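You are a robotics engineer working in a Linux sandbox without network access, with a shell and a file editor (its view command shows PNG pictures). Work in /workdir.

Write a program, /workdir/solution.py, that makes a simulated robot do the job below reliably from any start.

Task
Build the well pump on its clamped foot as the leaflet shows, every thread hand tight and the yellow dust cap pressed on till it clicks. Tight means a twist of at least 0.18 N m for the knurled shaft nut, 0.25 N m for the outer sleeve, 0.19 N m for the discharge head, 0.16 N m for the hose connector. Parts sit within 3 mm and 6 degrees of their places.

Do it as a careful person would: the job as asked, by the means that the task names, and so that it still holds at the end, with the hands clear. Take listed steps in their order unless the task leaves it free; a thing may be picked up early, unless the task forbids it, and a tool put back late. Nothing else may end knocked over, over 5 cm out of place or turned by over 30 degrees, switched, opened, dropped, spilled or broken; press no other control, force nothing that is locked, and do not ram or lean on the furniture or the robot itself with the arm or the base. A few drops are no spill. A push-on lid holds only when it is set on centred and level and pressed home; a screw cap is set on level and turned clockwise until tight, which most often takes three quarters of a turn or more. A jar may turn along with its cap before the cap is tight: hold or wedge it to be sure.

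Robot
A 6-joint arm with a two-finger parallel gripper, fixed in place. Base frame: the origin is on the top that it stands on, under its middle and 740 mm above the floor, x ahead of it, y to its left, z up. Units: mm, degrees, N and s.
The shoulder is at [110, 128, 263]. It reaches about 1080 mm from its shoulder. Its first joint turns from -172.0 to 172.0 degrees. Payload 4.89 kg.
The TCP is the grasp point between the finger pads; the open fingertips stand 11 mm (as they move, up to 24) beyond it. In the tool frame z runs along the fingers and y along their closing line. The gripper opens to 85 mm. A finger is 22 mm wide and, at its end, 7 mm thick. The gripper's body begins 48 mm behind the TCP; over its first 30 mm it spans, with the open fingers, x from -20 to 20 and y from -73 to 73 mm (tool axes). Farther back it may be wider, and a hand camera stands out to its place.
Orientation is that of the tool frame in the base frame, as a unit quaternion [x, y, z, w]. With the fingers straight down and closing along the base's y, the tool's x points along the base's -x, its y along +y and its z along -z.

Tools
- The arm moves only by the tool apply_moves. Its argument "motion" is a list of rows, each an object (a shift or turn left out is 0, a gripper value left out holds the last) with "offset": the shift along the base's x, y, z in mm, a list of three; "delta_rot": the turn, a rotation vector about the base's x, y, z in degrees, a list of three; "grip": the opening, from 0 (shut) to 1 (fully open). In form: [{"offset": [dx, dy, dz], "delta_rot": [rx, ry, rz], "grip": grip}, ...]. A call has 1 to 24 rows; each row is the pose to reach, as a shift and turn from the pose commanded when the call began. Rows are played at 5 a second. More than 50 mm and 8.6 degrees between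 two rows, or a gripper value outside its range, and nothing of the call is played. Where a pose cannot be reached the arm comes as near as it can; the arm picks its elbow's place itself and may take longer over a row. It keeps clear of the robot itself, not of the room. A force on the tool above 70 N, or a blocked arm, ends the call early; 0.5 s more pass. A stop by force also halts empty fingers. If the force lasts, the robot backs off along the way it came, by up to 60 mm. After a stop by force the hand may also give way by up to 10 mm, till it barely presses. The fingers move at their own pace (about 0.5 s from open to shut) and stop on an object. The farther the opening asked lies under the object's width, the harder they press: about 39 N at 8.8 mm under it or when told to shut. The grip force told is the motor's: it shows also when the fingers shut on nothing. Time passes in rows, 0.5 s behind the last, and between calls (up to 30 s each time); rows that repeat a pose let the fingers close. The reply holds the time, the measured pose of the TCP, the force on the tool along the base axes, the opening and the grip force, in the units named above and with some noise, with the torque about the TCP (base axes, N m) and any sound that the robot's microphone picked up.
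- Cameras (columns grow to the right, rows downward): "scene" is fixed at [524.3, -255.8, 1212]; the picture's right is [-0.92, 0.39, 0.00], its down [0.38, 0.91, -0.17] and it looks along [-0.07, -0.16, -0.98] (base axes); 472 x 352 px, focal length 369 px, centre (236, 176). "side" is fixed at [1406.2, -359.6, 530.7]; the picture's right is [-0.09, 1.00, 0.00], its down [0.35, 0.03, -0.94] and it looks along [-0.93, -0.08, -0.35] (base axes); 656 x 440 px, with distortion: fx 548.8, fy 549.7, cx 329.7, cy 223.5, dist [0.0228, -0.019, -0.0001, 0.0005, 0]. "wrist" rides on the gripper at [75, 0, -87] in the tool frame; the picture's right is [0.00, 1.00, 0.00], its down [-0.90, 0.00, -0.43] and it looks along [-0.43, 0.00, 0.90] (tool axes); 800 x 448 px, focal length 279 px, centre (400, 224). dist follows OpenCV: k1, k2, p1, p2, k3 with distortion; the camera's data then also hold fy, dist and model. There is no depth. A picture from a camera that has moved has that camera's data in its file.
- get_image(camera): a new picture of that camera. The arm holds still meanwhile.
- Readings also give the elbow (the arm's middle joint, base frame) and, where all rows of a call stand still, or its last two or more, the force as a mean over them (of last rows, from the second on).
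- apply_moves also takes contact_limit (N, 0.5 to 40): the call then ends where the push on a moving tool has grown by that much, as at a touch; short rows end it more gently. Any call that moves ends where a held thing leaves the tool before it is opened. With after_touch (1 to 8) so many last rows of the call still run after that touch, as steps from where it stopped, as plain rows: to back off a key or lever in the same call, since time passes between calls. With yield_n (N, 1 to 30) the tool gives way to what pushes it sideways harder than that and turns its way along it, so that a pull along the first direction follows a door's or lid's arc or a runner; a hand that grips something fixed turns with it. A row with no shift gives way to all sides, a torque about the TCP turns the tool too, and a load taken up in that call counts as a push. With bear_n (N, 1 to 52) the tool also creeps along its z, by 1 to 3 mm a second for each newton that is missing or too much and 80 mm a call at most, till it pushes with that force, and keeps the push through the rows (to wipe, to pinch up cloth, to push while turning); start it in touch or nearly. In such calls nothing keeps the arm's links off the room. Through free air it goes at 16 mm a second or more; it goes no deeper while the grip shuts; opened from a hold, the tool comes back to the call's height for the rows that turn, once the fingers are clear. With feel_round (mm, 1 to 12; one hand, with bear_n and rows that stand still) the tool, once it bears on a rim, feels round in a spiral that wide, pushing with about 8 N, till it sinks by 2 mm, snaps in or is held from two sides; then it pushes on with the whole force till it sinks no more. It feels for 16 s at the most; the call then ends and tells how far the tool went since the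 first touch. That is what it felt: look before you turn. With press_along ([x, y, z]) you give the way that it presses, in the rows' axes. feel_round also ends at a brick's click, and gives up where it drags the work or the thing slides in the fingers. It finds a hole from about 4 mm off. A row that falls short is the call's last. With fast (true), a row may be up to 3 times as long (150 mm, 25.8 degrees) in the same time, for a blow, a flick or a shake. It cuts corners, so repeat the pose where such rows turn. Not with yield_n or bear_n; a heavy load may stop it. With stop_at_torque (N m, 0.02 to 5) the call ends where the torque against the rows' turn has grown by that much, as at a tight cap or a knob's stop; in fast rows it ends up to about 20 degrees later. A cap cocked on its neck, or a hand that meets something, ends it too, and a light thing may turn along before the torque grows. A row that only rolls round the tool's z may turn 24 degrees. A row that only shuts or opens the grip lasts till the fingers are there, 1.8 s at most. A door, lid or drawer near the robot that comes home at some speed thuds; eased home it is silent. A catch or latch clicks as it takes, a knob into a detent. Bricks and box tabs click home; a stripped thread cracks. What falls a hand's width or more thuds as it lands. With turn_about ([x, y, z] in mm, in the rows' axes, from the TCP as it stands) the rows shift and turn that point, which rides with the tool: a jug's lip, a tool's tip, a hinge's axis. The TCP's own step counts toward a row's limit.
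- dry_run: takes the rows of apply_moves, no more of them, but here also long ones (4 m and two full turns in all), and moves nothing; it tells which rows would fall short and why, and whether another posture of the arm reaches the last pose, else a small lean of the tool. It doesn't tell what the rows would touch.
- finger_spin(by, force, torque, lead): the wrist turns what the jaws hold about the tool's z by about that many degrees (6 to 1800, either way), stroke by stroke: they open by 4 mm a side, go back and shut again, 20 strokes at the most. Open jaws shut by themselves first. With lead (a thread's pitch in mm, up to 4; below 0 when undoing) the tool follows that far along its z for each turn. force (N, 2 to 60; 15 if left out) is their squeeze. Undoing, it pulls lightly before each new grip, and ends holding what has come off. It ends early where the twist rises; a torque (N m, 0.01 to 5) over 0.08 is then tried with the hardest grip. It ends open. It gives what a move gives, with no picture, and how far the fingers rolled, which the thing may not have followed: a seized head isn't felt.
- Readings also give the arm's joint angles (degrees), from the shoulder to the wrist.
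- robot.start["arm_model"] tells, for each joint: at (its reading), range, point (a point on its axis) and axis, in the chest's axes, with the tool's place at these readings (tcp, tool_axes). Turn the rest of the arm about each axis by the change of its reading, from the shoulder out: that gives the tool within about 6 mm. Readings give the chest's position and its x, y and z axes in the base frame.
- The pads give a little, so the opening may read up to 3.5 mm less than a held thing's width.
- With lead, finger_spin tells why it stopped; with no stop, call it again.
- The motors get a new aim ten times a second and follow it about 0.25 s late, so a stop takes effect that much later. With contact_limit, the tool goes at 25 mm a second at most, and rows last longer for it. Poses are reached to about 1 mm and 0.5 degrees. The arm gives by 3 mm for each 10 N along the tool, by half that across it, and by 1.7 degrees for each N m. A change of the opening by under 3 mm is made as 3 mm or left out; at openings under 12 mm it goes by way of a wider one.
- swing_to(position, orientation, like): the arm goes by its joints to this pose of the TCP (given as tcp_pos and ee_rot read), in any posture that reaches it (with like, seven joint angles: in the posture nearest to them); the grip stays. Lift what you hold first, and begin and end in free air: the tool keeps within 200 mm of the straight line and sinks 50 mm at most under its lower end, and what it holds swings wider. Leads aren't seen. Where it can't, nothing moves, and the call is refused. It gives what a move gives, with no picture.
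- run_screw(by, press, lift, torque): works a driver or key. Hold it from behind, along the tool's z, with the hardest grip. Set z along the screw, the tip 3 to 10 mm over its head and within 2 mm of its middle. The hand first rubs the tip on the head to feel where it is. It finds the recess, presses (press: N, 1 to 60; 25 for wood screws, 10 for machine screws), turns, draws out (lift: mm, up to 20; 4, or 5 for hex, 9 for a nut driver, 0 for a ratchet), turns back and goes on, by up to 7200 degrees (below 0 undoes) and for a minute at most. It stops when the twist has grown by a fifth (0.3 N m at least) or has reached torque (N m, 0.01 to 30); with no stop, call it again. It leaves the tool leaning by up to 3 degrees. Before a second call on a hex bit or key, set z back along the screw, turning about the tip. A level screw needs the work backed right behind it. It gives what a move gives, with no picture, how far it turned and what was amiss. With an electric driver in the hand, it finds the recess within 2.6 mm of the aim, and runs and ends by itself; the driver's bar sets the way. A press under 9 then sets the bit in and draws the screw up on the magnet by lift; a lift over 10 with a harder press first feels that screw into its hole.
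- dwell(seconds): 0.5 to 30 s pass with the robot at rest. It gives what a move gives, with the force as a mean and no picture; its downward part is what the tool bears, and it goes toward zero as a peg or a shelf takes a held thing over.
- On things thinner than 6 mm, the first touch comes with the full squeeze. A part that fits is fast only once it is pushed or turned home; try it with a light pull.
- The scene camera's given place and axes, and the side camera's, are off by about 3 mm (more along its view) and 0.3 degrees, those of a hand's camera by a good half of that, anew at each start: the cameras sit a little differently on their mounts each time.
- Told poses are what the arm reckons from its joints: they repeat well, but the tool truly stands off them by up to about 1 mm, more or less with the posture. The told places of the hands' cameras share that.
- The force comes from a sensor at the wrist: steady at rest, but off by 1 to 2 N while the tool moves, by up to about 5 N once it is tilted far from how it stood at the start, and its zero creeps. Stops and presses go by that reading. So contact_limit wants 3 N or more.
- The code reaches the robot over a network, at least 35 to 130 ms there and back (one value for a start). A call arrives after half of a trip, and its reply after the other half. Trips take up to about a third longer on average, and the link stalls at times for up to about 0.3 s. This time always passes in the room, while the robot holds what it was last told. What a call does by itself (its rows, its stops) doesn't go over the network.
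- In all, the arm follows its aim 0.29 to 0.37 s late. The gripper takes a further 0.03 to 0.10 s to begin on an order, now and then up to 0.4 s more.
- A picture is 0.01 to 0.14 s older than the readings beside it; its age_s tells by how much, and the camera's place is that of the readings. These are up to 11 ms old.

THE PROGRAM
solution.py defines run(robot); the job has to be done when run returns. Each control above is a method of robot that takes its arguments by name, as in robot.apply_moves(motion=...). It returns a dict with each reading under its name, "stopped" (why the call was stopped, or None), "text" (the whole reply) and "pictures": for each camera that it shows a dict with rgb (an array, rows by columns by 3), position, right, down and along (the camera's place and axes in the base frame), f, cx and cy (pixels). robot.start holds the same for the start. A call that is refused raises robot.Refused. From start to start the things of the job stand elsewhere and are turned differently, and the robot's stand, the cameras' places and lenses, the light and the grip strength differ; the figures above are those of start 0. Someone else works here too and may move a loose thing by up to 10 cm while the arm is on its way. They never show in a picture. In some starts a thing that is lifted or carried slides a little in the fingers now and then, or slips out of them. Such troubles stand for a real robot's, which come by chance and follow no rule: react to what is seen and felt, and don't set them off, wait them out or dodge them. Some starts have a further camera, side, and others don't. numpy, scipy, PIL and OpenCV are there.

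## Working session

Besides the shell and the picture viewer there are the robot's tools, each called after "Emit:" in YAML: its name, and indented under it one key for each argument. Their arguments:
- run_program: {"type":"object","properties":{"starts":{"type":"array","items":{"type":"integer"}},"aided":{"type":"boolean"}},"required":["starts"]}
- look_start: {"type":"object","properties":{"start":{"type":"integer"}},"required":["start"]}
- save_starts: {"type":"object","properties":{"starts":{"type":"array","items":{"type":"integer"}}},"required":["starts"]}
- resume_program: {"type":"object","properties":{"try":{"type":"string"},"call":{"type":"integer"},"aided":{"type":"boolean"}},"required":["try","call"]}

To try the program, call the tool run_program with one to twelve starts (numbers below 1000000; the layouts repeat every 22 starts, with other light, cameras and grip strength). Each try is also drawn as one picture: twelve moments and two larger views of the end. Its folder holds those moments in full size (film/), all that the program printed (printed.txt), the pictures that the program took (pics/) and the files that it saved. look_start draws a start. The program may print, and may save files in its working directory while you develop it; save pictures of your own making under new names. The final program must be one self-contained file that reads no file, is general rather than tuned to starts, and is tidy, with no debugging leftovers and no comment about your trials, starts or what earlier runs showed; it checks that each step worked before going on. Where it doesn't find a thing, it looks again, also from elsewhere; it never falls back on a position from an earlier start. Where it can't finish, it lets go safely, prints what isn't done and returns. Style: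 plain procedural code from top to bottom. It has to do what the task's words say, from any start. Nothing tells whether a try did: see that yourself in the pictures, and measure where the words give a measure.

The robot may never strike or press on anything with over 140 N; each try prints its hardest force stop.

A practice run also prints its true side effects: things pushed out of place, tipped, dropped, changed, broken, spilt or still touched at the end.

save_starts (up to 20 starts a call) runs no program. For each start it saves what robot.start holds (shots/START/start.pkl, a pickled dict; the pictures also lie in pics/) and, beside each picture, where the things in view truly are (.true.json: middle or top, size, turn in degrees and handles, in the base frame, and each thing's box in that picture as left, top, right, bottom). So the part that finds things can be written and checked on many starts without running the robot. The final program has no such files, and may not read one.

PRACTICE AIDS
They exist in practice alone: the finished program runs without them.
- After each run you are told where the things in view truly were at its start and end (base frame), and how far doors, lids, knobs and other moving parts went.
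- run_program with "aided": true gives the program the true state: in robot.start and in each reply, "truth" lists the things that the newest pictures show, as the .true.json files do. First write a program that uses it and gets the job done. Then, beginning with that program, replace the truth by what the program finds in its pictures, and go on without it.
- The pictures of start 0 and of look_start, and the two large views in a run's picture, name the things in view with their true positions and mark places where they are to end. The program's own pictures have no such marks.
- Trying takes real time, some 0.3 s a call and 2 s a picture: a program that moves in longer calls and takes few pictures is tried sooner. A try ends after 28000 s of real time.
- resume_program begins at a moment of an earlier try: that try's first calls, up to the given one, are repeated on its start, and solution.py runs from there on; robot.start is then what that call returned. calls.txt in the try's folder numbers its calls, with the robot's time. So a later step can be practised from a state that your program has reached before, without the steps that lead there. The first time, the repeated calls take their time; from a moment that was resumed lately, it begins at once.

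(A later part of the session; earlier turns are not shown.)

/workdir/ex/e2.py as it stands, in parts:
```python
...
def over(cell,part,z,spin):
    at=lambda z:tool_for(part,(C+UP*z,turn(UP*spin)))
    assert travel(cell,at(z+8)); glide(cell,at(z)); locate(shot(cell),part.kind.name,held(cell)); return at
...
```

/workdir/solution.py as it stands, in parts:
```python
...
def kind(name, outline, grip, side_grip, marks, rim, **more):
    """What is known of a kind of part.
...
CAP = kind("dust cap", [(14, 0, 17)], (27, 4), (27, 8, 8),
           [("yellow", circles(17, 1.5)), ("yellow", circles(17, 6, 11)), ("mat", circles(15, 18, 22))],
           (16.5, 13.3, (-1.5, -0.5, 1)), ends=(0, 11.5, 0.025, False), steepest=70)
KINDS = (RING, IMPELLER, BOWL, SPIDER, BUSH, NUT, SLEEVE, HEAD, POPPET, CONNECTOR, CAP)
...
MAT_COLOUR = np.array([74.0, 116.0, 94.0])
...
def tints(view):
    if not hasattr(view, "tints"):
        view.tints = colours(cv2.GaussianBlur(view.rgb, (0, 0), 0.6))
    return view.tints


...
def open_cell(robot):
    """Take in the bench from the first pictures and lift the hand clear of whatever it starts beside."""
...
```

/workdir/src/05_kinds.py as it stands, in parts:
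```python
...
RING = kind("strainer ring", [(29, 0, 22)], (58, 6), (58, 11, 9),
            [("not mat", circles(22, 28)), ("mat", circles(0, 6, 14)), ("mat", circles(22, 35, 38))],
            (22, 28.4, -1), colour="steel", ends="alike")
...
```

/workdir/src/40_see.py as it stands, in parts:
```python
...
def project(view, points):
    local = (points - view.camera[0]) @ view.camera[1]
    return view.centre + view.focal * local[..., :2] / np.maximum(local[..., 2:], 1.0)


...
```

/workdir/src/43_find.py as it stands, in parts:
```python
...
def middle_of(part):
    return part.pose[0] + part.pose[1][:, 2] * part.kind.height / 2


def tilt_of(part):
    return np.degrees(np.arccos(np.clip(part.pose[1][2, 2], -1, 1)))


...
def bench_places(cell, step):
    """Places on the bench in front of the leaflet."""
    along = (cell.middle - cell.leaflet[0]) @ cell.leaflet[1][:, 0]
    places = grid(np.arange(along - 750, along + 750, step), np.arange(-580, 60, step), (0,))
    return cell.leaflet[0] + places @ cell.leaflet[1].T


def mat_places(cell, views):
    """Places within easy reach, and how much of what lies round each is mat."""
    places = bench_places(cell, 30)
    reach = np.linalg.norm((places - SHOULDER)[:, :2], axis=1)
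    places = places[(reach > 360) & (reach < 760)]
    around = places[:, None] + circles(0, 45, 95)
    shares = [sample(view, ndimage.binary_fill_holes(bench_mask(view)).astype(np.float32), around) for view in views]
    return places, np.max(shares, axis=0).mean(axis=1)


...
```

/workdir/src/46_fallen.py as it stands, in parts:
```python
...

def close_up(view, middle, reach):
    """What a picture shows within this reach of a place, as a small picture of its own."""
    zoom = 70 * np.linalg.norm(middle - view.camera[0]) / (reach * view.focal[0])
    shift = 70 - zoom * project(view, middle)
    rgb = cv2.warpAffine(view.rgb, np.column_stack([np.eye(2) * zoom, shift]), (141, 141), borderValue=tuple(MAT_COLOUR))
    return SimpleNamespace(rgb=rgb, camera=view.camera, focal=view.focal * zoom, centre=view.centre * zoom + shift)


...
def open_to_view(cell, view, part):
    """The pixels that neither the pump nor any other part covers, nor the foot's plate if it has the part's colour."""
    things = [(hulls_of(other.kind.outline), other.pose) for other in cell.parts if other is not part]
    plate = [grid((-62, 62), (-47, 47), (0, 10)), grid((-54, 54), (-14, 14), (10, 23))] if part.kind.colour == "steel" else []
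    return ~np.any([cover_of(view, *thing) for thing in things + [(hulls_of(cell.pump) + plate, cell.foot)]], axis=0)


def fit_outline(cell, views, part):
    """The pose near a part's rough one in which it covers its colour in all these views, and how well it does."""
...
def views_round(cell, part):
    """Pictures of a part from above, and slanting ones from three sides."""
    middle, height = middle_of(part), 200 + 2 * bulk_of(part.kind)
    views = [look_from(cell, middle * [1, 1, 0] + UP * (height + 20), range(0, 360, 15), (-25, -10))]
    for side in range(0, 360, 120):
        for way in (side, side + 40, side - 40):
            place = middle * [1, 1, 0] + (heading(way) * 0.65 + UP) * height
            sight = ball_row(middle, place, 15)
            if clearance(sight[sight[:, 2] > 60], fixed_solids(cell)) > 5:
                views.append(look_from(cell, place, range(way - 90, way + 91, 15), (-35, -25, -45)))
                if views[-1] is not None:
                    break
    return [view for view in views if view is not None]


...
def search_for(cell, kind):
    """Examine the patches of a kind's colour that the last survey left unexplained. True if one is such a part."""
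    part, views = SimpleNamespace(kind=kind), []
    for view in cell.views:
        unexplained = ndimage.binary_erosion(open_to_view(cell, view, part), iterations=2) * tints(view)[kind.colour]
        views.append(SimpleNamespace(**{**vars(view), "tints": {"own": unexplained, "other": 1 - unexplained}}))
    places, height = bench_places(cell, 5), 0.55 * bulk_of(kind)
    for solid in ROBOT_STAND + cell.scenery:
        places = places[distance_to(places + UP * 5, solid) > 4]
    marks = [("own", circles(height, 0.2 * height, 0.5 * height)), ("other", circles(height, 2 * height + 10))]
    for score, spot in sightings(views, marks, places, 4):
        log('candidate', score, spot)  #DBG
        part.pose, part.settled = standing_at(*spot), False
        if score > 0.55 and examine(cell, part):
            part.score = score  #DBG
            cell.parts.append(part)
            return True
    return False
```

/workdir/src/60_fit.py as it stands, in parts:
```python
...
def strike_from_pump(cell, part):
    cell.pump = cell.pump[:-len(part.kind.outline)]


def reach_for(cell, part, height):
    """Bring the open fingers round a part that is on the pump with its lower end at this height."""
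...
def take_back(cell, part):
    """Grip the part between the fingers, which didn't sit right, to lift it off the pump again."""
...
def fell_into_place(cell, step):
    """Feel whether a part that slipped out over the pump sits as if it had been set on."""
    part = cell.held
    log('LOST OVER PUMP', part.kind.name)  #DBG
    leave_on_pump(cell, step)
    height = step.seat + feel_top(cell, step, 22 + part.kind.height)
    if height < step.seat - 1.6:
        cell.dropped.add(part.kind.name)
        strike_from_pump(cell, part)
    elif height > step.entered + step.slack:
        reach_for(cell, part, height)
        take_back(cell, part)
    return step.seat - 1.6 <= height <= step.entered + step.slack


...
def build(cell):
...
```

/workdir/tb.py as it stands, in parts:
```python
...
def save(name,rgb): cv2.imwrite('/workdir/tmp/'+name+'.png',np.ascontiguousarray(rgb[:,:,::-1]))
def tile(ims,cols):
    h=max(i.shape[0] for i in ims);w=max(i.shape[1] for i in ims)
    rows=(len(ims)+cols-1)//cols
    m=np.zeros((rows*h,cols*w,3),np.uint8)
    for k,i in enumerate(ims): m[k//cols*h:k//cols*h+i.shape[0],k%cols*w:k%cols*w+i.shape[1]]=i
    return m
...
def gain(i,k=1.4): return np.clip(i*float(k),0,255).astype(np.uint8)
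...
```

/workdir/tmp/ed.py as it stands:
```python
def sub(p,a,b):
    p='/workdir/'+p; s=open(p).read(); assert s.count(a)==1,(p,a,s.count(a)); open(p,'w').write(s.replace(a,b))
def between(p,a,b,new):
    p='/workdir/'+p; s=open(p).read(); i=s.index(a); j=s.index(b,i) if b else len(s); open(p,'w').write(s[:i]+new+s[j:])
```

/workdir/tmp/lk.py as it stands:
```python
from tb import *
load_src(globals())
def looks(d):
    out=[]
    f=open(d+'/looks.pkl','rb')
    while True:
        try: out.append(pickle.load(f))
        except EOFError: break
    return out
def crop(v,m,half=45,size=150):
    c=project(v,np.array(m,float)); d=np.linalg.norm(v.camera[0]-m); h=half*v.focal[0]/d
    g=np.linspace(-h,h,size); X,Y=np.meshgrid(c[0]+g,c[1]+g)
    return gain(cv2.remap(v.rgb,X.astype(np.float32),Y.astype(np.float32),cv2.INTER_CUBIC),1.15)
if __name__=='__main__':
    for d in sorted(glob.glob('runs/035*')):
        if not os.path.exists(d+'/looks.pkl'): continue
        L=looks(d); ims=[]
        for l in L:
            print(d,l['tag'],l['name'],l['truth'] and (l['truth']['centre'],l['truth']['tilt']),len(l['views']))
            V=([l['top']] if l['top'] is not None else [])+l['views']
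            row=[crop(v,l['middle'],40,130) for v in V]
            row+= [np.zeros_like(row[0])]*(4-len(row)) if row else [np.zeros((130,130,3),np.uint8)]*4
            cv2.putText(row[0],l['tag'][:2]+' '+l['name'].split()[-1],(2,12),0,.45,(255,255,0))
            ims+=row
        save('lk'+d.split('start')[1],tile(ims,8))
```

View /workdir/tmp/fo.png

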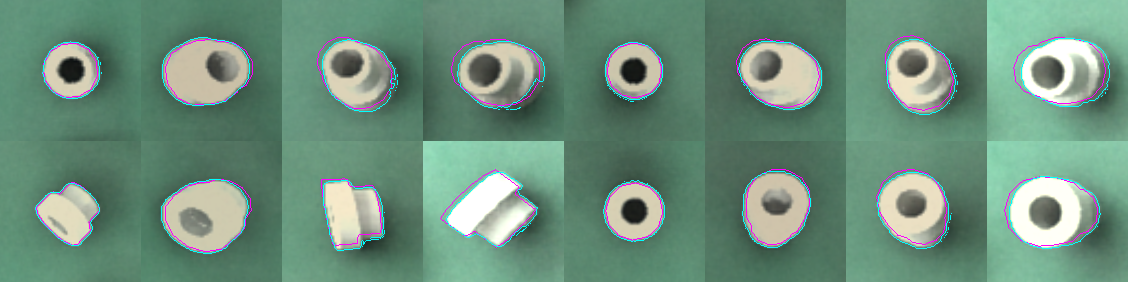

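```bash
cd /workdir && cat > tmp/hm.py <<'E'
import sys; sys.path.insert(0,'tmp')
from lk import *
L=looks('runs/037_start20')
ims=[]
for l in (L[2],L[3]):
  for v in l['views'][:2]:
    v.rgb=v.rgb.astype(np.float32); im=gain(v.rgb,1.1).copy()
    c=project(v,middle_of(SimpleNamespace(kind=RING,pose=l['pose']))); cv2.circle(im,tuple(int(x) for x in c),5,(255,0,255),1)
    ims.append(im)
save('hm',tile(ims,2))
E
python3 tmp/hm.py
```

```text
(no output)
```

View /workdir/tmp/hm.png

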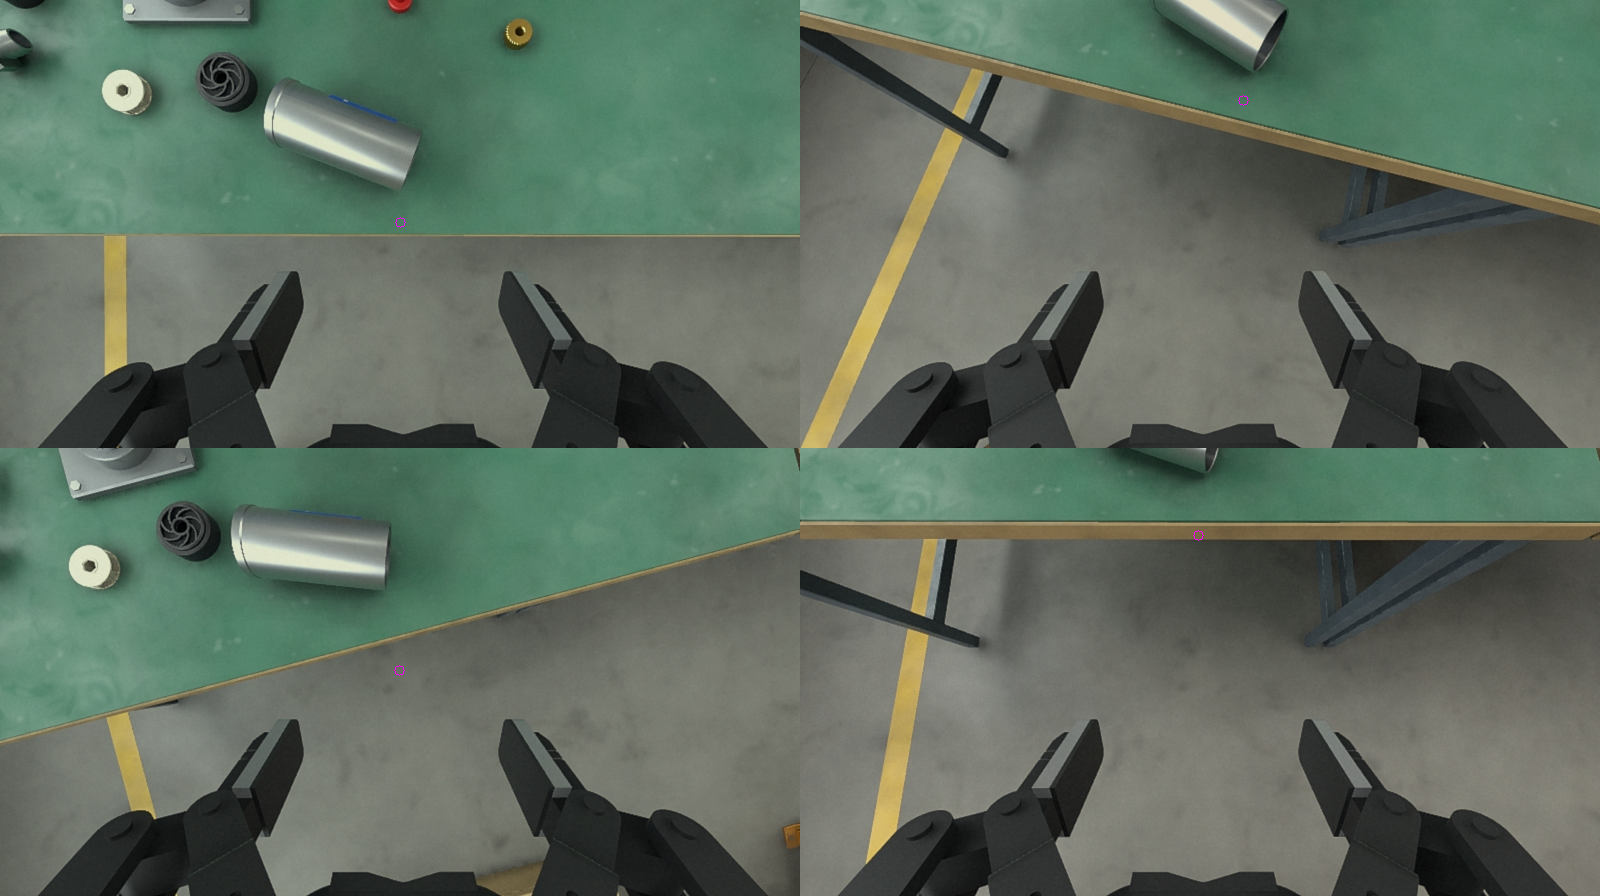

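```bash
cd /workdir && python3 - <<'E'
import sys; sys.path.insert(0,'/workdir/tmp')
from ed import *
sub('src/46_fallen.py','''def close_up(view, middle, reach):''','''def bench_only(view):
    """A picture with all that lies beyond the mat's edges painted over."""
    mat = ndimage.binary_opening(tints(view)["mat"] > 0.6, iterations=4)
    inside = np.zeros(mat.shape, np.uint8)
    if mat.any():
        cv2.fillConvexPoly(inside, cv2.convexHull(cv2.findNonZero(mat.astype(np.uint8))), 1)
    rgb = np.where(inside[..., None], view.rgb, MAT_COLOUR).astype(np.float32)
    return SimpleNamespace(rgb=rgb, camera=view.camera, focal=view.focal, centre=view.centre)


def close_up(view, middle, reach):''')
sub('src/46_fallen.py','''    return [view for view in views if view is not None]''','''    return [bench_only(view) for view in views if view is not None]''')
sub('src/46_fallen.py','''    part, views = SimpleNamespace(kind=kind), []
    for view in cell.views:
        unexplained = ndimage.binary_erosion(open_to_view(cell, view, part), iterations=2) * tints(view)[kind.colour]
        views.append(SimpleNamespace(**{**vars(view), "tints": {"own": unexplained, "other": 1 - unexplained}}))
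''','''    part, views = SimpleNamespace(kind=kind), [bench_only(view) for view in cell.views]
    for view in views:
        unexplained = ndimage.binary_erosion(open_to_view(cell, view, part), iterations=2) * tints(view)[kind.colour]
        view.tints = {"own": unexplained, "other": 1 - unexplained}
''')
sub('src/43_find.py','''    """Places on the bench in front of the leaflet."""''','''    """Places on the bench, before and beside the leaflet."""''')
sub('src/43_find.py','np.arange(-580, 60, step)','np.arange(-580, 160, step)')
sub('src/43_find.py','''    places = places[(reach > 360) & (reach < 760)]''','''    places = places[(reach > 360) & (reach < 760) & ((places - cell.leaflet[0]) @ cell.leaflet[1][:, 1] < 0)]''')
sub('src/60_fit.py','''    if height < step.seat - 1.6:
        cell.dropped.add(part.kind.name)
        strike_from_pump(cell, part)
    elif height > step.entered + step.slack:
        reach_for(cell, part, height)
        take_back(cell, part)
    return step.seat - 1.6 <= height <= step.entered + step.slack
''','''    if height < step.seat - (1.2 if step.kind is CAP else 3.3):
        cell.dropped.add(part.kind.name)
        strike_from_pump(cell, part)
        return False
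    if height > step.entered + step.slack:
        reach_for(cell, part, height)
        take_back(cell, part)
        return False
    return True
''')
E
cat > ex/plain.py <<'E'

def run(robot):
    build(open_cell(robot)); print(' '*3000)
E
cat > tmp/bo.py <<'E'
import sys; sys.path.insert(0,'tmp')
from lk import *
kinds={k.name:k for k in KINDS}
L=looks('runs/037_start20')
for l in L[:6]:
    V=l['views']
    for v in V: v.rgb=v.rgb.astype(np.float32)
    V=[bench_only(v) for v in V]
    cell=SimpleNamespace(foot=l['foot'],scenery=l['scenery'],pump=l['pump'],held=None,parts=[SimpleNamespace(kind=kinds[n],pose=p) for n,p in l['others']])
    p=SimpleNamespace(kind=RING,pose=l['pose']); m0=middle_of(p)
    p.pose,m=fit_outline(cell,V,p); print(m0,middle_of(p),tilt_of(p),m)
E
python3 tmp/bo.py; ./mk < ex/plain.py; python3 -c "import ast;ast.parse(open('/workdir/solution.py').read())"
```

```text
[310.59 -89.17  11.  ] [300.75 -12.09  65.33] 75.63715717342886 0.0
[ 469.29 -347.56   11.  ] [ 489.9  -367.32  488.33] 118.62973816997757 0.0
[ 546.13 -198.76   11.  ] [ 485.24 -203.68   31.72] 91.39425793774491 0.5589893914014517
[ 593.29 -204.46   22.98] [ 501.57 -172.04   30.97] 22.27197781546204 0.0
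[ 629.58 -223.84   43.05] [ 496.29 -152.41   25.03] 25.214517336170108 0.0
[ 665.5  -223.58   41.32] [ 632.46 -325.78   33.61] 143.60446717767343 0.0
```

Emit:
run_program:
  starts: [100,107,108,109,110,111,112,113,114,115,116,117]

```text
start 100: the program ran to its end; ended at 2261 s after 1088 calls; force stops 0; side effects: none; picture: runs/038_start100/film.png
truly, at the start (base frame, mm): strainer ring middle [120.0, -292.0, 11.0], turned -65.0 degrees; stage impeller middle [30.0, -464.0, 5.0], turned 179.0 degrees; diffuser bowl middle [202.0, -463.0, 10.0], turned -75.0 degrees; stage impeller middle [212.0, -709.0, 5.0], turned -65.0 degrees; diffuser bowl middle [186.0, -784.0, 10.0], turned 177.0 degrees; stage impeller middle [-52.0, -684.0, 5.0], turned -71.0 degrees; diffuser bowl middle [174.0, -577.0, 10.0], turned -83.0 degrees; stage impeller middle [-2.0, -857.0, 5.0], turned -46.0 degrees; diffuser bowl middle [304.0, -694.0, 10.0], turned -83.0 degrees; bearing spider middle [18.0, -737.0, 6.0], turned 173.0 degrees; shaft bush middle [123.0, -710.0, 9.0], turned 97.0 degrees; valve poppet middle [291.0, -207.0, 17.0], turned 134.0 degrees; knurled shaft nut middle [136.0, -486.0, 5.0], turned 158.0 degrees; outer sleeve middle [-70.0, -364.0, 30.0], turned -168.0 degrees; discharge head middle [273.0, -335.0, 18.0], turned -154.0 degrees; hose connector middle [3.0, -541.0, 16.0], turned -167.0 degrees
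truly, at the end (base frame, mm): strainer ring middle [100.0, -411.0, 33.0], turned -109.0 degrees; stage impeller middle [100.0, -410.0, 62.0], turned -150.0 degrees; diffuser bowl middle [100.0, -410.0, 64.0], turned -44.0 degrees; stage impeller middle [100.0, -410.0, 96.0], turned -29.0 degrees; diffuser bowl middle [100.0, -410.0, 115.0], turned 158.0 degrees; stage impeller middle [100.0, -410.0, 79.0], turned -28.0 degrees; diffuser bowl middle [100.0, -411.0, 81.0], turned -98.0 degrees; stage impeller middle [100.0, -410.0, 113.0], turned -90.0 degrees; diffuser bowl middle [100.0, -411.0, 98.0], turned -99.0 degrees; bearing spider middle [100.0, -410.0, 128.0], turned 169.0 degrees; shaft bush middle [100.0, -410.0, 134.0], turned 92.0 degrees; valve poppet middle [100.0, -411.0, 190.0], turned 106.0 degrees; knurled shaft nut middle [100.0, -410.0, 147.0], turned 110.0 degrees; outer sleeve middle [100.0, -410.0, 106.0], turned 22.0 degrees; discharge head middle [100.0, -410.0, 176.0], turned -177.0 degrees; hose connector middle [100.0, -410.0, 208.0], turned -55.0 degrees

start 107: the program ran to its end; ended at 1536 s after 647 calls; force stops 0; side effects: none; picture: runs/038_start107/film.png
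truly, at the start (base frame, mm): strainer ring middle [595.0, -532.0, 11.0], turned -159.0 degrees; stage impeller middle [333.0, -273.0, 5.0], turned 20.0 degrees; diffuser bowl middle [546.0, -324.0, 10.0], turned 97.0 degrees; stage impeller middle [834.0, -394.0, 5.0], turned -123.0 degrees; diffuser bowl middle [471.0, -132.0, 10.0], turned 176.0 degrees; stage impeller middle [641.0, -386.0, 5.0], turned -130.0 degrees; diffuser bowl middle [684.0, -623.0, 10.0], turned -24.0 degrees; stage impeller middle [720.0, -266.0, 5.0], turned 109.0 degrees; diffuser bowl middle [745.0, -357.0, 10.0], turned -12.0 degrees; bearing spider middle [550.0, -454.0, 6.0], turned -134.0 degrees; shaft bush middle [546.0, -176.0, 9.0], turned 30.0 degrees; valve poppet middle [401.0, -66.0, 17.0], turned -145.0 degrees; knurled shaft nut middle [586.0, -236.0, 5.0], turned -132.0 degrees; outer sleeve middle [543.0, -66.0, 30.0], turned -165.0 degrees; discharge head middle [209.0, -245.0, 18.0], turned 171.0 degrees; hose connector middle [363.0, -125.0, 16.0], turned -153.0 degrees
truly, at the end (base frame, mm): strainer ring middle [431.0, -219.0, 33.0], turned -143.0 degrees; stage impeller middle [432.0, -219.0, 62.0], turned 15.0 degrees; diffuser bowl middle [432.0, -219.0, 81.0], turned 97.0 degrees; stage impeller middle [431.0, -220.0, 113.0], turned -44.0 degrees; diffuser bowl middle [431.0, -219.0, 64.0], turned 57.0 degrees; stage impeller middle [432.0, -219.0, 79.0], turned -165.0 degrees; diffuser bowl middle [432.0, -219.0, 115.0], turned -98.0 degrees; stage impeller middle [432.0, -220.0, 96.0], turned 75.0 degrees; diffuser bowl middle [431.0, -219.0, 98.0], turned -26.0 degrees; bearing spider middle [432.0, -219.0, 128.0], turned -132.0 degrees; shaft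 bush middle [432.0, -219.0, 134.0], turned 15.0 degrees; valve poppet middle [432.0, -219.0, 190.0], turned -160.0 degrees; knurled shaft nut middle [431.0, -219.0, 147.0], turned 162.0 degrees; outer sleeve middle [431.0, -219.0, 106.0], turned 6.0 degrees; discharge head middle [431.0, -219.0, 176.0], turned -156.0 degrees; hose connector middle [431.0, -219.0, 208.0], turned -9.0 degrees

start 108: the program ran to its end; ended at 1337 s after 549 calls; force stops 0; side effects: none; picture: runs/038_start108/film.png
truly, at the start (base frame, mm): strainer ring middle [308.0, -297.0, 11.0], turned 27.0 degrees; stage impeller middle [342.0, -661.0, 5.0], turned -86.0 degrees; diffuser bowl middle [410.0, -368.0, 10.0], turned -167.0 degrees; stage impeller middle [418.0, -469.0, 5.0], turned -121.0 degrees; diffuser bowl middle [210.0, -733.0, 10.0], turned 109.0 degrees; stage impeller middle [182.0, -445.0, 5.0], turned 105.0 degrees; diffuser bowl middle [175.0, -863.0, 10.0], turned -132.0 degrees; stage impeller middle [428.0, -668.0, 5.0], turned 44.0 degrees; diffuser bowl middle [307.0, -575.0, 10.0], turned 7.0 degrees; bearing spider middle [153.0, -573.0, 6.0], turned -179.0 degrees; shaft bush middle [273.0, -756.0, 9.0], turned -22.0 degrees; valve poppet middle [325.0, -200.0, 16.0], turned -129.0 degrees; knurled shaft nut middle [360.0, -84.0, 5.0], turned -139.0 degrees; outer sleeve middle [469.0, -247.0, 29.0], turned 69.0 degrees; discharge head middle [73.0, -333.0, 17.0], turned -124.0 degrees; hose connector middle [381.0, -580.0, 16.0], turned -158.0 degrees
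truly, at the end (base frame, mm): strainer ring middle [299.0, -410.0, 33.0], turned -108.0 degrees; stage impeller middle [300.0, -410.0, 96.0], turned -90.0 degrees; diffuser bowl middle [300.0, -410.0, 64.0], turned 178.0 degrees; stage impeller middle [300.0, -410.0, 79.0], turned -150.0 degrees; diffuser bowl middle [300.0, -410.0, 98.0], turned 79.0 degrees; stage impeller middle [300.0, -410.0, 62.0], turned 148.0 degrees; diffuser bowl middle [300.0, -410.0, 115.0], turned 167.0 degrees; stage impeller middle [300.0, -410.0, 113.0], turned 29.0 degrees; diffuser bowl middle [300.0, -410.0, 81.0], turned -53.0 degrees; bearing spider middle [300.0, -409.0, 128.0], turned -166.0 degrees; shaft bush middle [300.0, -409.0, 134.0], turned -24.0 degrees; valve poppet middle [300.0, -410.0, 190.0], turned -144.0 degrees; knurled shaft nut middle [300.0, -410.0, 147.0], turned -175.0 degrees; outer sleeve middle [300.0, -410.0, 106.0], turned 91.0 degrees; discharge head middle [300.0, -410.0, 176.0], turned -143.0 degrees; hose connector middle [300.0, -410.0, 208.0], turned -8.0 degrees

start 109: the program ran to its end; ended at 1448 s after 663 calls; force stops 0; side effects: none; picture: runs/038_start109/film.png
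truly, at the start (base frame, mm): strainer ring middle [615.0, -186.0, 11.0], turned 142.0 degrees; stage impeller middle [553.0, 62.0, 5.0], turned 114.0 degrees; diffuser bowl middle [721.0, -183.0, 10.0], turned -93.0 degrees; stage impeller middle [614.0, -94.0, 5.0], turned -115.0 degrees; diffuser bowl middle [748.0, 98.0, 10.0], turned -43.0 degrees; stage impeller middle [895.0, -50.0, 5.0], turned 18.0 degrees; diffuser bowl middle [718.0, -61.0, 10.0], turned -59.0 degrees; stage impeller middle [820.0, -44.0, 5.0], turned 21.0 degrees; diffuser bowl middle [1000.0, -46.0, 10.0], turned -59.0 degrees; bearing spider middle [596.0, -284.0, 6.0], turned -76.0 degrees; shaft bush middle [893.0, -223.0, 9.0], turned 136.0 degrees; valve poppet middle [613.0, -27.0, 17.0], turned 159.0 degrees; knurled shaft nut middle [416.0, -148.0, 5.0], turned 83.0 degrees; outer sleeve middle [452.0, -251.0, 30.0], turned 41.0 degrees; discharge head middle [184.0, -87.0, 18.0], turned -156.0 degrees; hose connector middle [480.0, -34.0, 16.0], turned -113.0 degrees
truly, at the end (base frame, mm): strainer ring middle [510.0, -100.0, 33.0], turned 141.0 degrees; stage impeller middle [510.0, -100.0, 79.0], turned 120.0 degrees; diffuser bowl middle [511.0, -101.0, 81.0], turned -97.0 degrees; stage impeller middle [510.0, -100.0, 62.0], turned -122.0 degrees; diffuser bowl middle [510.0, -101.0, 98.0], turned -76.0 degrees; stage impeller middle [510.0, -100.0, 113.0], turned 60.0 degrees; diffuser bowl middle [510.0, -100.0, 64.0], turned -61.0 degrees; stage impeller middle [510.0, -100.0, 96.0], turned 0.0 degrees; diffuser bowl middle [510.0, -100.0, 115.0], turned 11.0 degrees; bearing spider middle [510.0, -100.0, 128.0], turned 171.0 degrees; shaft bush middle [510.0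, -100.0, 134.0], turned 52.0 degrees; valve poppet middle [510.0, -100.0, 190.0], turned 158.0 degrees; outer sleeve middle [510.0, -100.0, 106.0], turned 106.0 degrees; discharge head middle [510.0, -100.0, 176.0], turned -120.0 degrees; hose connector middle [510.0, -100.0, 208.0], turned 47.0 degrees; dust cap middle [510.0, -100.0, 224.0], turned -18.0 degrees

start 110: the program ran to its end; ended at 1346 s after 560 calls; force stops 0; side effects: none; picture: runs/038_start110/film.png
truly, at the start (base frame, mm): strainer ring middle [631.0, -478.0, 11.0], turned -64.0 degrees; stage impeller middle [460.0, -353.0, 5.0], turned -10.0 degrees; diffuser bowl middle [414.0, -485.0, 10.0], turned 84.0 degrees; stage impeller middle [421.0, -268.0, 5.0], turned 22.0 degrees; diffuser bowl middle [357.0, -370.0, 10.0], turned 25.0 degrees; stage impeller middle [525.0, -499.0, 5.0], turned -146.0 degrees; diffuser bowl middle [407.0, -654.0, 10.0], turned -60.0 degrees; stage impeller middle [570.0, -586.0, 5.0], turned 144.0 degrees; diffuser bowl middle [529.0, -838.0, 10.0], turned 61.0 degrees; bearing spider middle [644.0, -810.0, 6.0], turned 80.0 degrees; shaft bush middle [719.0, -732.0, 9.0], turned 76.0 degrees; valve poppet middle [232.0, -257.0, 17.0], turned -82.0 degrees; knurled shaft nut middle [115.0, -305.0, 5.0], turned -1.0 degrees; outer sleeve middle [123.0, -504.0, 30.0], turned -168.0 degrees; discharge head middle [16.0, -294.0, 18.0], turned 171.0 degrees; hose connector middle [341.0, -558.0, 16.0], turned -56.0 degrees
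truly, at the end (base frame, mm): strainer ring middle [290.0, -432.0, 33.0], turned -94.0 degrees; stage impeller middle [290.0, -432.0, 62.0], turned -45.0 degrees; diffuser bowl middle [290.0, -432.0, 81.0], turned 71.0 degrees; stage impeller middle [290.0, -432.0, 79.0], turned 16.0 degrees; diffuser bowl middle [290.0, -432.0, 64.0], turned -79.0 degrees; stage impeller middle [290.0, -431.0, 96.0], turned -165.0 degrees; diffuser bowl middle [291.0, -432.0, 98.0], turned -75.0 degrees; stage impeller middle [290.0, -431.0, 113.0], turned 135.0 degrees; diffuser bowl middle [290.0, -432.0, 115.0], turned -74.0 degrees; bearing spider middle [290.0, -432.0, 128.0], turned -160.0 degrees; shaft bush middle [290.0, -432.0, 134.0], turned -178.0 degrees; valve poppet middle [290.0, -431.0, 190.0], turned -82.0 degrees; knurled shaft nut middle [290.0, -431.0, 147.0], turned -27.0 degrees; outer sleeve middle [290.0, -431.0, 106.0], turned -65.0 degrees; discharge head middle [290.0, -431.0, 176.0], turned 133.0 degrees; hose connector middle [290.0, -431.0, 208.0], turned 22.0 degrees

start 111: the program ran to its end; ended at 1368 s after 559 calls; force stops 0; side effects: none; picture: runs/038_start111/film.png
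truly, at the start (base frame, mm): strainer ring middle [633.0, -300.0, 11.0], turned -42.0 degrees; stage impeller middle [383.0, -359.0, 5.0], turned -46.0 degrees; diffuser bowl middle [269.0, -315.0, 10.0], turned 38.0 degrees; stage impeller middle [430.0, -481.0, 5.0], turned 144.0 degrees; diffuser bowl middle [401.0, -174.0, 10.0], turned -79.0 degrees; stage impeller middle [561.0, -414.0, 5.0], turned -65.0 degrees; diffuser bowl middle [685.0, -384.0, 10.0], turned 76.0 degrees; stage impeller middle [517.0, -517.0, 5.0], turned 129.0 degrees; diffuser bowl middle [463.0, -311.0, 10.0], turned 47.0 degrees; bearing spider middle [614.0, -520.0, 6.0], turned -30.0 degrees; shaft bush middle [421.0, -569.0, 9.0], turned 170.0 degrees; valve poppet middle [375.0, -23.0, 17.0], turned 122.0 degrees; knurled shaft nut middle [402.0, -420.0, 5.0], turned 122.0 degrees; outer sleeve middle [213.0, -182.0, 30.0], turned -51.0 degrees; discharge head middle [295.0, -76.0, 18.0], turned -104.0 degrees; hose connector middle [183.0, -377.0, 16.0], turned 51.0 degrees
truly, at the end (base frame, mm): strainer ring middle [326.0, -255.0, 33.0], turned -73.0 degrees; stage impeller middle [326.0, -255.0, 62.0], turned -45.0 degrees; diffuser bowl middle [326.0, -255.0, 64.0], turned 97.0 degrees; stage impeller middle [325.0, -255.0, 79.0], turned 134.0 degrees; diffuser bowl middle [325.0, -255.0, 81.0], turned -111.0 degrees; stage impeller middle [325.0, -255.0, 96.0], turned -107.0 degrees; diffuser bowl middle [326.0, -255.0, 115.0], turned 43.0 degrees; stage impeller middle [326.0, -255.0, 113.0], turned 135.0 degrees; diffuser bowl middle [326.0, -255.0, 98.0], turned 29.0 degrees; bearing spider middle [326.0, -255.0, 128.0], turned -50.0 degrees; shaft bush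 middle [325.0, -255.0, 134.0], turned 164.0 degrees; valve poppet middle [325.0, -254.0, 190.0], turned 90.0 degrees; knurled shaft nut middle [325.0, -254.0, 147.0], turned 116.0 degrees; outer sleeve middle [325.0, -254.0, 106.0], turned 156.0 degrees; discharge head middle [325.0, -254.0, 176.0], turned -108.0 degrees; hose connector middle [325.0, -254.0, 208.0], turned 93.0 degrees

start 112: the program ran to its end; ended at 1361 s after 578 calls; force stops 0; side effects: none; picture: runs/038_start112/film.png
truly, at the start (base frame, mm): strainer ring middle [277.0, -485.0, 11.0], turned -128.0 degrees; stage impeller middle [416.0, -207.0, 5.0], turned 173.0 degrees; diffuser bowl middle [229.0, -54.0, 10.0], turned 26.0 degrees; stage impeller middle [579.0, -583.0, 5.0], turned 39.0 degrees; diffuser bowl middle [563.0, -477.0, 10.0], turned 130.0 degrees; stage impeller middle [385.0, -576.0, 5.0], turned 6.0 degrees; diffuser bowl middle [485.0, -388.0, 10.0], turned -174.0 degrees; stage impeller middle [575.0, -334.0, 5.0], turned 172.0 degrees; diffuser bowl middle [389.0, -374.0, 10.0], turned -132.0 degrees; bearing spider middle [663.0, -616.0, 6.0], turned 163.0 degrees; shaft bush middle [669.0, -407.0, 9.0], turned -121.0 degrees; valve poppet middle [270.0, -151.0, 17.0], turned -130.0 degrees; knurled shaft nut middle [356.0, -262.0, 5.0], turned 59.0 degrees; outer sleeve middle [231.0, -409.0, 30.0], turned -174.0 degrees; discharge head middle [100.0, -259.0, 18.0], turned -68.0 degrees; hose connector middle [397.0, -132.0, 16.0], turned 135.0 degrees
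truly, at the end (base frame, mm): strainer ring middle [290.0, -290.0, 33.0], turned -97.0 degrees; stage impeller middle [290.0, -290.0, 62.0], turned 136.0 degrees; diffuser bowl middle [290.0, -290.0, 98.0], turned -18.0 degrees; stage impeller middle [290.0, -290.0, 113.0], turned 16.0 degrees; diffuser bowl middle [290.0, -290.0, 115.0], turned 100.0 degrees; stage impeller middle [290.0, -290.0, 96.0], turned -45.0 degrees; diffuser bowl middle [290.0, -290.0, 81.0], turned 172.0 degrees; stage impeller middle [290.0, -290.0, 79.0], turned 136.0 degrees; diffuser bowl middle [290.0, -291.0, 64.0], turned -146.0 degrees; bearing spider middle [290.0, -290.0, 128.0], turned -166.0 degrees; shaft bush middle [290.0, -290.0, 134.0], turned -149.0 degrees; valve poppet middle [290.0, -290.0, 190.0], turned -133.0 degrees; knurled shaft nut middle [290.0, -290.0, 147.0], turned -127.0 degrees; outer sleeve middle [290.0, -290.0, 106.0], turned 15.0 degrees; discharge head middle [290.0, -290.0, 176.0], turned -58.0 degrees; hose connector middle [290.0, -290.0, 208.0], turned -44.0 degrees

start 113: the program ran to its end; ended at 1388 s after 546 calls; force stops 0; side effects: none; picture: runs/038_start113/film.png
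truly, at the start (base frame, mm): strainer ring middle [556.0, -651.0, 11.0], turned 57.0 degrees; stage impeller middle [479.0, -524.0, 5.0], turned 86.0 degrees; diffuser bowl middle [534.0, -447.0, 10.0], turned -149.0 degrees; stage impeller middle [658.0, -642.0, 5.0], turned 24.0 degrees; diffuser bowl middle [279.0, -564.0, 10.0], turned 179.0 degrees; stage impeller middle [393.0, -484.0, 5.0], turned 24.0 degrees; diffuser bowl middle [632.0, -518.0, 10.0], turned -176.0 degrees; stage impeller middle [495.0, -774.0, 5.0], turned -70.0 degrees; diffuser bowl middle [656.0, -800.0, 10.0], turned -162.0 degrees; bearing spider middle [440.0, -361.0, 6.0], turned -71.0 degrees; shaft bush middle [585.0, -569.0, 9.0], turned -117.0 degrees; valve poppet middle [127.0, -344.0, 17.0], turned -20.0 degrees; knurled shaft nut middle [352.0, -394.0, 5.0], turned 55.0 degrees; outer sleeve middle [304.0, -254.0, 30.0], turned 158.0 degrees; discharge head middle [187.0, -392.0, 18.0], turned -48.0 degrees; hose connector middle [216.0, -314.0, 16.0], turned -44.0 degrees
truly, at the end (base frame, mm): strainer ring middle [290.0, -432.0, 33.0], turned 71.0 degrees; stage impeller middle [290.0, -431.0, 79.0], turned 74.0 degrees; diffuser bowl middle [290.0, -432.0, 81.0], turned -165.0 degrees; stage impeller middle [290.0, -431.0, 113.0], turned 73.0 degrees; diffuser bowl middle [290.0, -432.0, 64.0], turned 178.0 degrees; stage impeller middle [290.0, -432.0, 62.0], turned 15.0 degrees; diffuser bowl middle [290.0, -432.0, 98.0], turned -146.0 degrees; stage impeller middle [290.0, -431.0, 96.0], turned -165.0 degrees; diffuser bowl middle [290.0, -432.0, 115.0], turned -43.0 degrees; bearing spider middle [290.0, -432.0, 128.0], turned -87.0 degrees; shaft bush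 middle [290.0, -432.0, 134.0], turned -133.0 degrees; valve poppet middle [289.0, -431.0, 190.0], turned 113.0 degrees; knurled shaft nut middle [290.0, -431.0, 147.0], turned -119.0 degrees; outer sleeve middle [290.0, -431.0, 106.0], turned 98.0 degrees; discharge head middle [290.0, -431.0, 176.0], turned -60.0 degrees; hose connector middle [290.0, -431.0, 208.0], turned 11.0 degrees

start 114: the program ran to its end; ended at 1744 s after 991 calls; force stops 0; side effects: none; picture: runs/038_start114/film.png
truly, at the start (base frame, mm): strainer ring middle [475.0, -574.0, 11.0], turned 93.0 degrees; stage impeller middle [487.0, -336.0, 5.0], turned -158.0 degrees; diffuser bowl middle [507.0, -756.0, 10.0], turned 53.0 degrees; stage impeller middle [395.0, -462.0, 5.0], turned 105.0 degrees; diffuser bowl middle [203.0, -524.0, 10.0], turned 101.0 degrees; stage impeller middle [406.0, -900.0, 5.0], turned 47.0 degrees; diffuser bowl middle [312.0, -727.0, 10.0], turned -94.0 degrees; stage impeller middle [330.0, -848.0, 5.0], turned -157.0 degrees; diffuser bowl middle [301.0, -547.0, 10.0], turned -43.0 degrees; bearing spider middle [169.0, -737.0, 6.0], turned -71.0 degrees; shaft bush middle [157.0, -836.0, 9.0], turned -58.0 degrees; valve poppet middle [367.0, -289.0, 16.0], turned 140.0 degrees; knurled shaft nut middle [412.0, -383.0, 5.0], turned -66.0 degrees; outer sleeve middle [191.0, -269.0, 29.0], turned -1.0 degrees; discharge head middle [109.0, -366.0, 17.0], turned -55.0 degrees; hose connector middle [355.0, -152.0, 16.0], turned -170.0 degrees
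truly, at the end (base frame, mm): strainer ring middle [299.0, -410.0, 33.0], turned 92.0 degrees; stage impeller middle [299.0, -410.0, 79.0], turned 148.0 degrees; diffuser bowl middle [299.0, -410.0, 115.0], turned 111.0 degrees; stage impeller middle [299.0, -410.0, 62.0], turned 89.0 degrees; diffuser bowl middle [299.0, -410.0, 81.0], turned 100.0 degrees; stage impeller middle [299.0, -410.0, 113.0], turned 150.0 degrees; diffuser bowl middle [299.0, -411.0, 98.0], turned -92.0 degrees; stage impeller middle [299.0, -410.0, 96.0], turned -90.0 degrees; diffuser bowl middle [299.0, -410.0, 64.0], turned -44.0 degrees; bearing spider middle [299.0, -410.0, 128.0], turned -57.0 degrees; shaft bush middle [102.0, -640.0, 11.0], turned 88.0 degrees; valve poppet middle [367.0, -289.0, 16.0], turned 140.0 degrees; knurled shaft nut middle [412.0, -383.0, 5.0], turned -66.0 degrees; outer sleeve middle [191.0, -269.0, 29.0], turned -1.0 degrees; discharge head middle [109.0, -366.0, 17.0], turned -55.0 degrees; hose connector middle [355.0, -152.0, 16.0], turned -170.0 degrees

start 115: the program ran to its end; ended at 1419 s after 603 calls; force stops 0; side effects: none; picture: runs/038_start115/film.png
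truly, at the start (base frame, mm): strainer ring middle [439.0, -273.0, 11.0], turned -93.0 degrees; stage impeller middle [549.0, -198.0, 5.0], turned 34.0 degrees; diffuser bowl middle [636.0, -135.0, 10.0], turned -58.0 degrees; stage impeller middle [928.0, -89.0, 5.0], turned 168.0 degrees; diffuser bowl middle [759.0, -304.0, 10.0], turned -164.0 degrees; stage impeller middle [629.0, -294.0, 5.0], turned -171.0 degrees; diffuser bowl middle [617.0, 24.0, 10.0], turned 119.0 degrees; stage impeller middle [879.0, 11.0, 5.0], turned -19.0 degrees; diffuser bowl middle [756.0, 26.0, 10.0], turned -19.0 degrees; bearing spider middle [793.0, -150.0, 6.0], turned 108.0 degrees; shaft bush middle [750.0, -229.0, 9.0], turned 52.0 degrees; valve poppet middle [347.0, -110.0, 17.0], turned -1.0 degrees; knurled shaft nut middle [459.0, 32.0, 5.0], turned -71.0 degrees; outer sleeve middle [315.0, -240.0, 30.0], turned 75.0 degrees; discharge head middle [182.0, -248.0, 18.0], turned 162.0 degrees; hose connector middle [582.0, -51.0, 16.0], turned -4.0 degrees
truly, at the end (base frame, mm): strainer ring middle [461.0, -150.0, 33.0], turned -76.0 degrees; stage impeller middle [460.0, -150.0, 62.0], turned 3.0 degrees; diffuser bowl middle [460.0, -150.0, 64.0], turned -72.0 degrees; stage impeller middle [460.0, -150.0, 113.0], turned -179.0 degrees; diffuser bowl middle [460.0, -150.0, 98.0], turned 151.0 degrees; stage impeller middle [460.0, -150.0, 79.0], turned -180.0 degrees; diffuser bowl middle [461.0, -150.0, 81.0], turned 61.0 degrees; stage impeller middle [460.0, -150.0, 96.0], turned 3.0 degrees; diffuser bowl middle [460.0, -150.0, 115.0], turned -48.0 degrees; bearing spider middle [460.0, -150.0, 128.0], turned 92.0 degrees; shaft bush middle [460.0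, -150.0, 134.0], turned 35.0 degrees; valve poppet middle [460.0, -150.0, 190.0], turned 1.0 degrees; knurled shaft nut middle [460.0, -150.0, 147.0], turned -101.0 degrees; outer sleeve middle [460.0, -150.0, 106.0], turned 89.0 degrees; discharge head middle [460.0, -150.0, 176.0], turned -167.0 degrees; hose connector middle [460.0, -150.0, 208.0], turned -14.0 degrees

start 116: the program ran to its end; ended at 1667 s after 707 calls; force stops 0; side effects: none; picture: runs/038_start116/film.png
truly, at the start (base frame, mm): strainer ring middle [559.0, -211.0, 11.0], turned 44.0 degrees; stage impeller middle [571.0, -28.0, 5.0], turned -128.0 degrees; diffuser bowl middle [705.0, 43.0, 10.0], turned 92.0 degrees; stage impeller middle [855.0, 42.0, 5.0], turned -126.0 degrees; diffuser bowl middle [794.0, -240.0, 10.0], turned 107.0 degrees; stage impeller middle [918.0, -49.0, 5.0], turned 143.0 degrees; diffuser bowl middle [653.0, -189.0, 10.0], turned 170.0 degrees; stage impeller middle [780.0, -16.0, 5.0], turned -123.0 degrees; diffuser bowl middle [761.0, -98.0, 10.0], turned -160.0 degrees; bearing spider middle [897.0, -127.0, 6.0], turned 112.0 degrees; shaft bush middle [693.0, -43.0, 9.0], turned -7.0 degrees; valve poppet middle [383.0, -339.0, 17.0], turned 74.0 degrees; knurled shaft nut middle [361.0, -171.0, 5.0], turned 102.0 degrees; outer sleeve middle [459.0, -41.0, 30.0], turned 176.0 degrees; discharge head middle [293.0, -53.0, 18.0], turned 91.0 degrees; hose connector middle [474.0, -240.0, 16.0], turned 139.0 degrees
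truly, at the end (base frame, mm): strainer ring middle [460.0, -151.0, 33.0], turned 44.0 degrees; stage impeller middle [460.0, -150.0, 62.0], turned -119.0 degrees; diffuser bowl middle [460.0, -150.0, 98.0], turned 61.0 degrees; stage impeller middle [460.0, -150.0, 97.0], turned 179.0 degrees; diffuser bowl middle [460.0, -150.0, 115.0], turned 92.0 degrees; stage impeller middle [460.0, -150.0, 113.0], turned -180.0 degrees; diffuser bowl middle [460.0, -150.0, 64.0], turned 154.0 degrees; stage impeller middle [460.0, -150.0, 79.0], turned -180.0 degrees; diffuser bowl middle [460.0, -150.0, 81.0], turned -177.0 degrees; bearing spider middle [460.0, -150.0, 128.0], turned 138.0 degrees; shaft bush middle [460.0, -150.0, 134.0], turned -27.0 degrees; valve poppet middle [460.0, -151.0, 190.0], turned 89.0 degrees; knurled shaft nut middle [460.0, -150.0, 147.0], turned 66.0 degrees; outer sleeve middle [460.0, -150.0, 106.0], turned 139.0 degrees; discharge head middle [460.0, -150.0, 176.0], turned 103.0 degrees; hose connector middle [460.0, -150.0, 208.0], turned 44.0 degrees

start 117: the program ran to its end; ended at 1338 s after 598 calls; force stops 0; side effects: none; picture: runs/038_start117/film.png
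truly, at the start (base frame, mm): strainer ring middle [389.0, -609.0, 11.0], turned 87.0 degrees; stage impeller middle [381.0, -478.0, 5.0], turned 2.0 degrees; diffuser bowl middle [489.0, -356.0, 10.0], turned -11.0 degrees; stage impeller middle [502.0, -579.0, 5.0], turned 74.0 degrees; diffuser bowl middle [265.0, -502.0, 10.0], turned -140.0 degrees; stage impeller middle [252.0, -899.0, 5.0], turned 177.0 degrees; diffuser bowl middle [175.0, -472.0, 10.0], turned 60.0 degrees; stage impeller middle [227.0, -790.0, 5.0], turned 36.0 degrees; diffuser bowl middle [375.0, -720.0, 10.0], turned 92.0 degrees; bearing spider middle [216.0, -589.0, 6.0], turned -173.0 degrees; shaft bush middle [260.0, -668.0, 9.0], turned -122.0 degrees; valve poppet middle [417.0, -350.0, 16.0], turned 24.0 degrees; knurled shaft nut middle [319.0, -292.0, 5.0], turned 129.0 degrees; outer sleeve middle [187.0, -317.0, 29.0], turned -151.0 degrees; discharge head middle [176.0, -138.0, 17.0], turned 73.0 degrees; hose connector middle [423.0, -56.0, 16.0], turned 160.0 degrees
truly, at the end (base frame, mm): strainer ring middle [298.0, -410.0, 33.0], turned 87.0 degrees; stage impeller middle [298.0, -410.0, 62.0], turned -31.0 degrees; diffuser bowl middle [299.0, -410.0, 98.0], turned -43.0 degrees; stage impeller middle [299.0, -410.0, 79.0], turned 28.0 degrees; diffuser bowl middle [299.0, -410.0, 64.0], turned -126.0 degrees; stage impeller middle [299.0, -410.0, 113.0], turned 90.0 degrees; diffuser bowl middle [298.0, -410.0, 81.0], turned 73.0 degrees; stage impeller middle [299.0, -410.0, 96.0], turned 30.0 degrees; diffuser bowl middle [298.0, -410.0, 115.0], turned 89.0 degrees; bearing spider middle [299.0, -410.0, 128.0], turned -164.0 degrees; shaft bush middle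 [299.0, -410.0, 134.0], turned -129.0 degrees; valve poppet middle [299.0, -410.0, 190.0], turned 114.0 degrees; knurled shaft nut middle [299.0, -410.0, 147.0], turned 88.0 degrees; outer sleeve middle [299.0, -410.0, 106.0], turned 115.0 degrees; discharge head middle [299.0, -410.0, 176.0], turned 4.0 degrees; hose connector middle [299.0, -410.0, 208.0], turned -56.0 degrees
```

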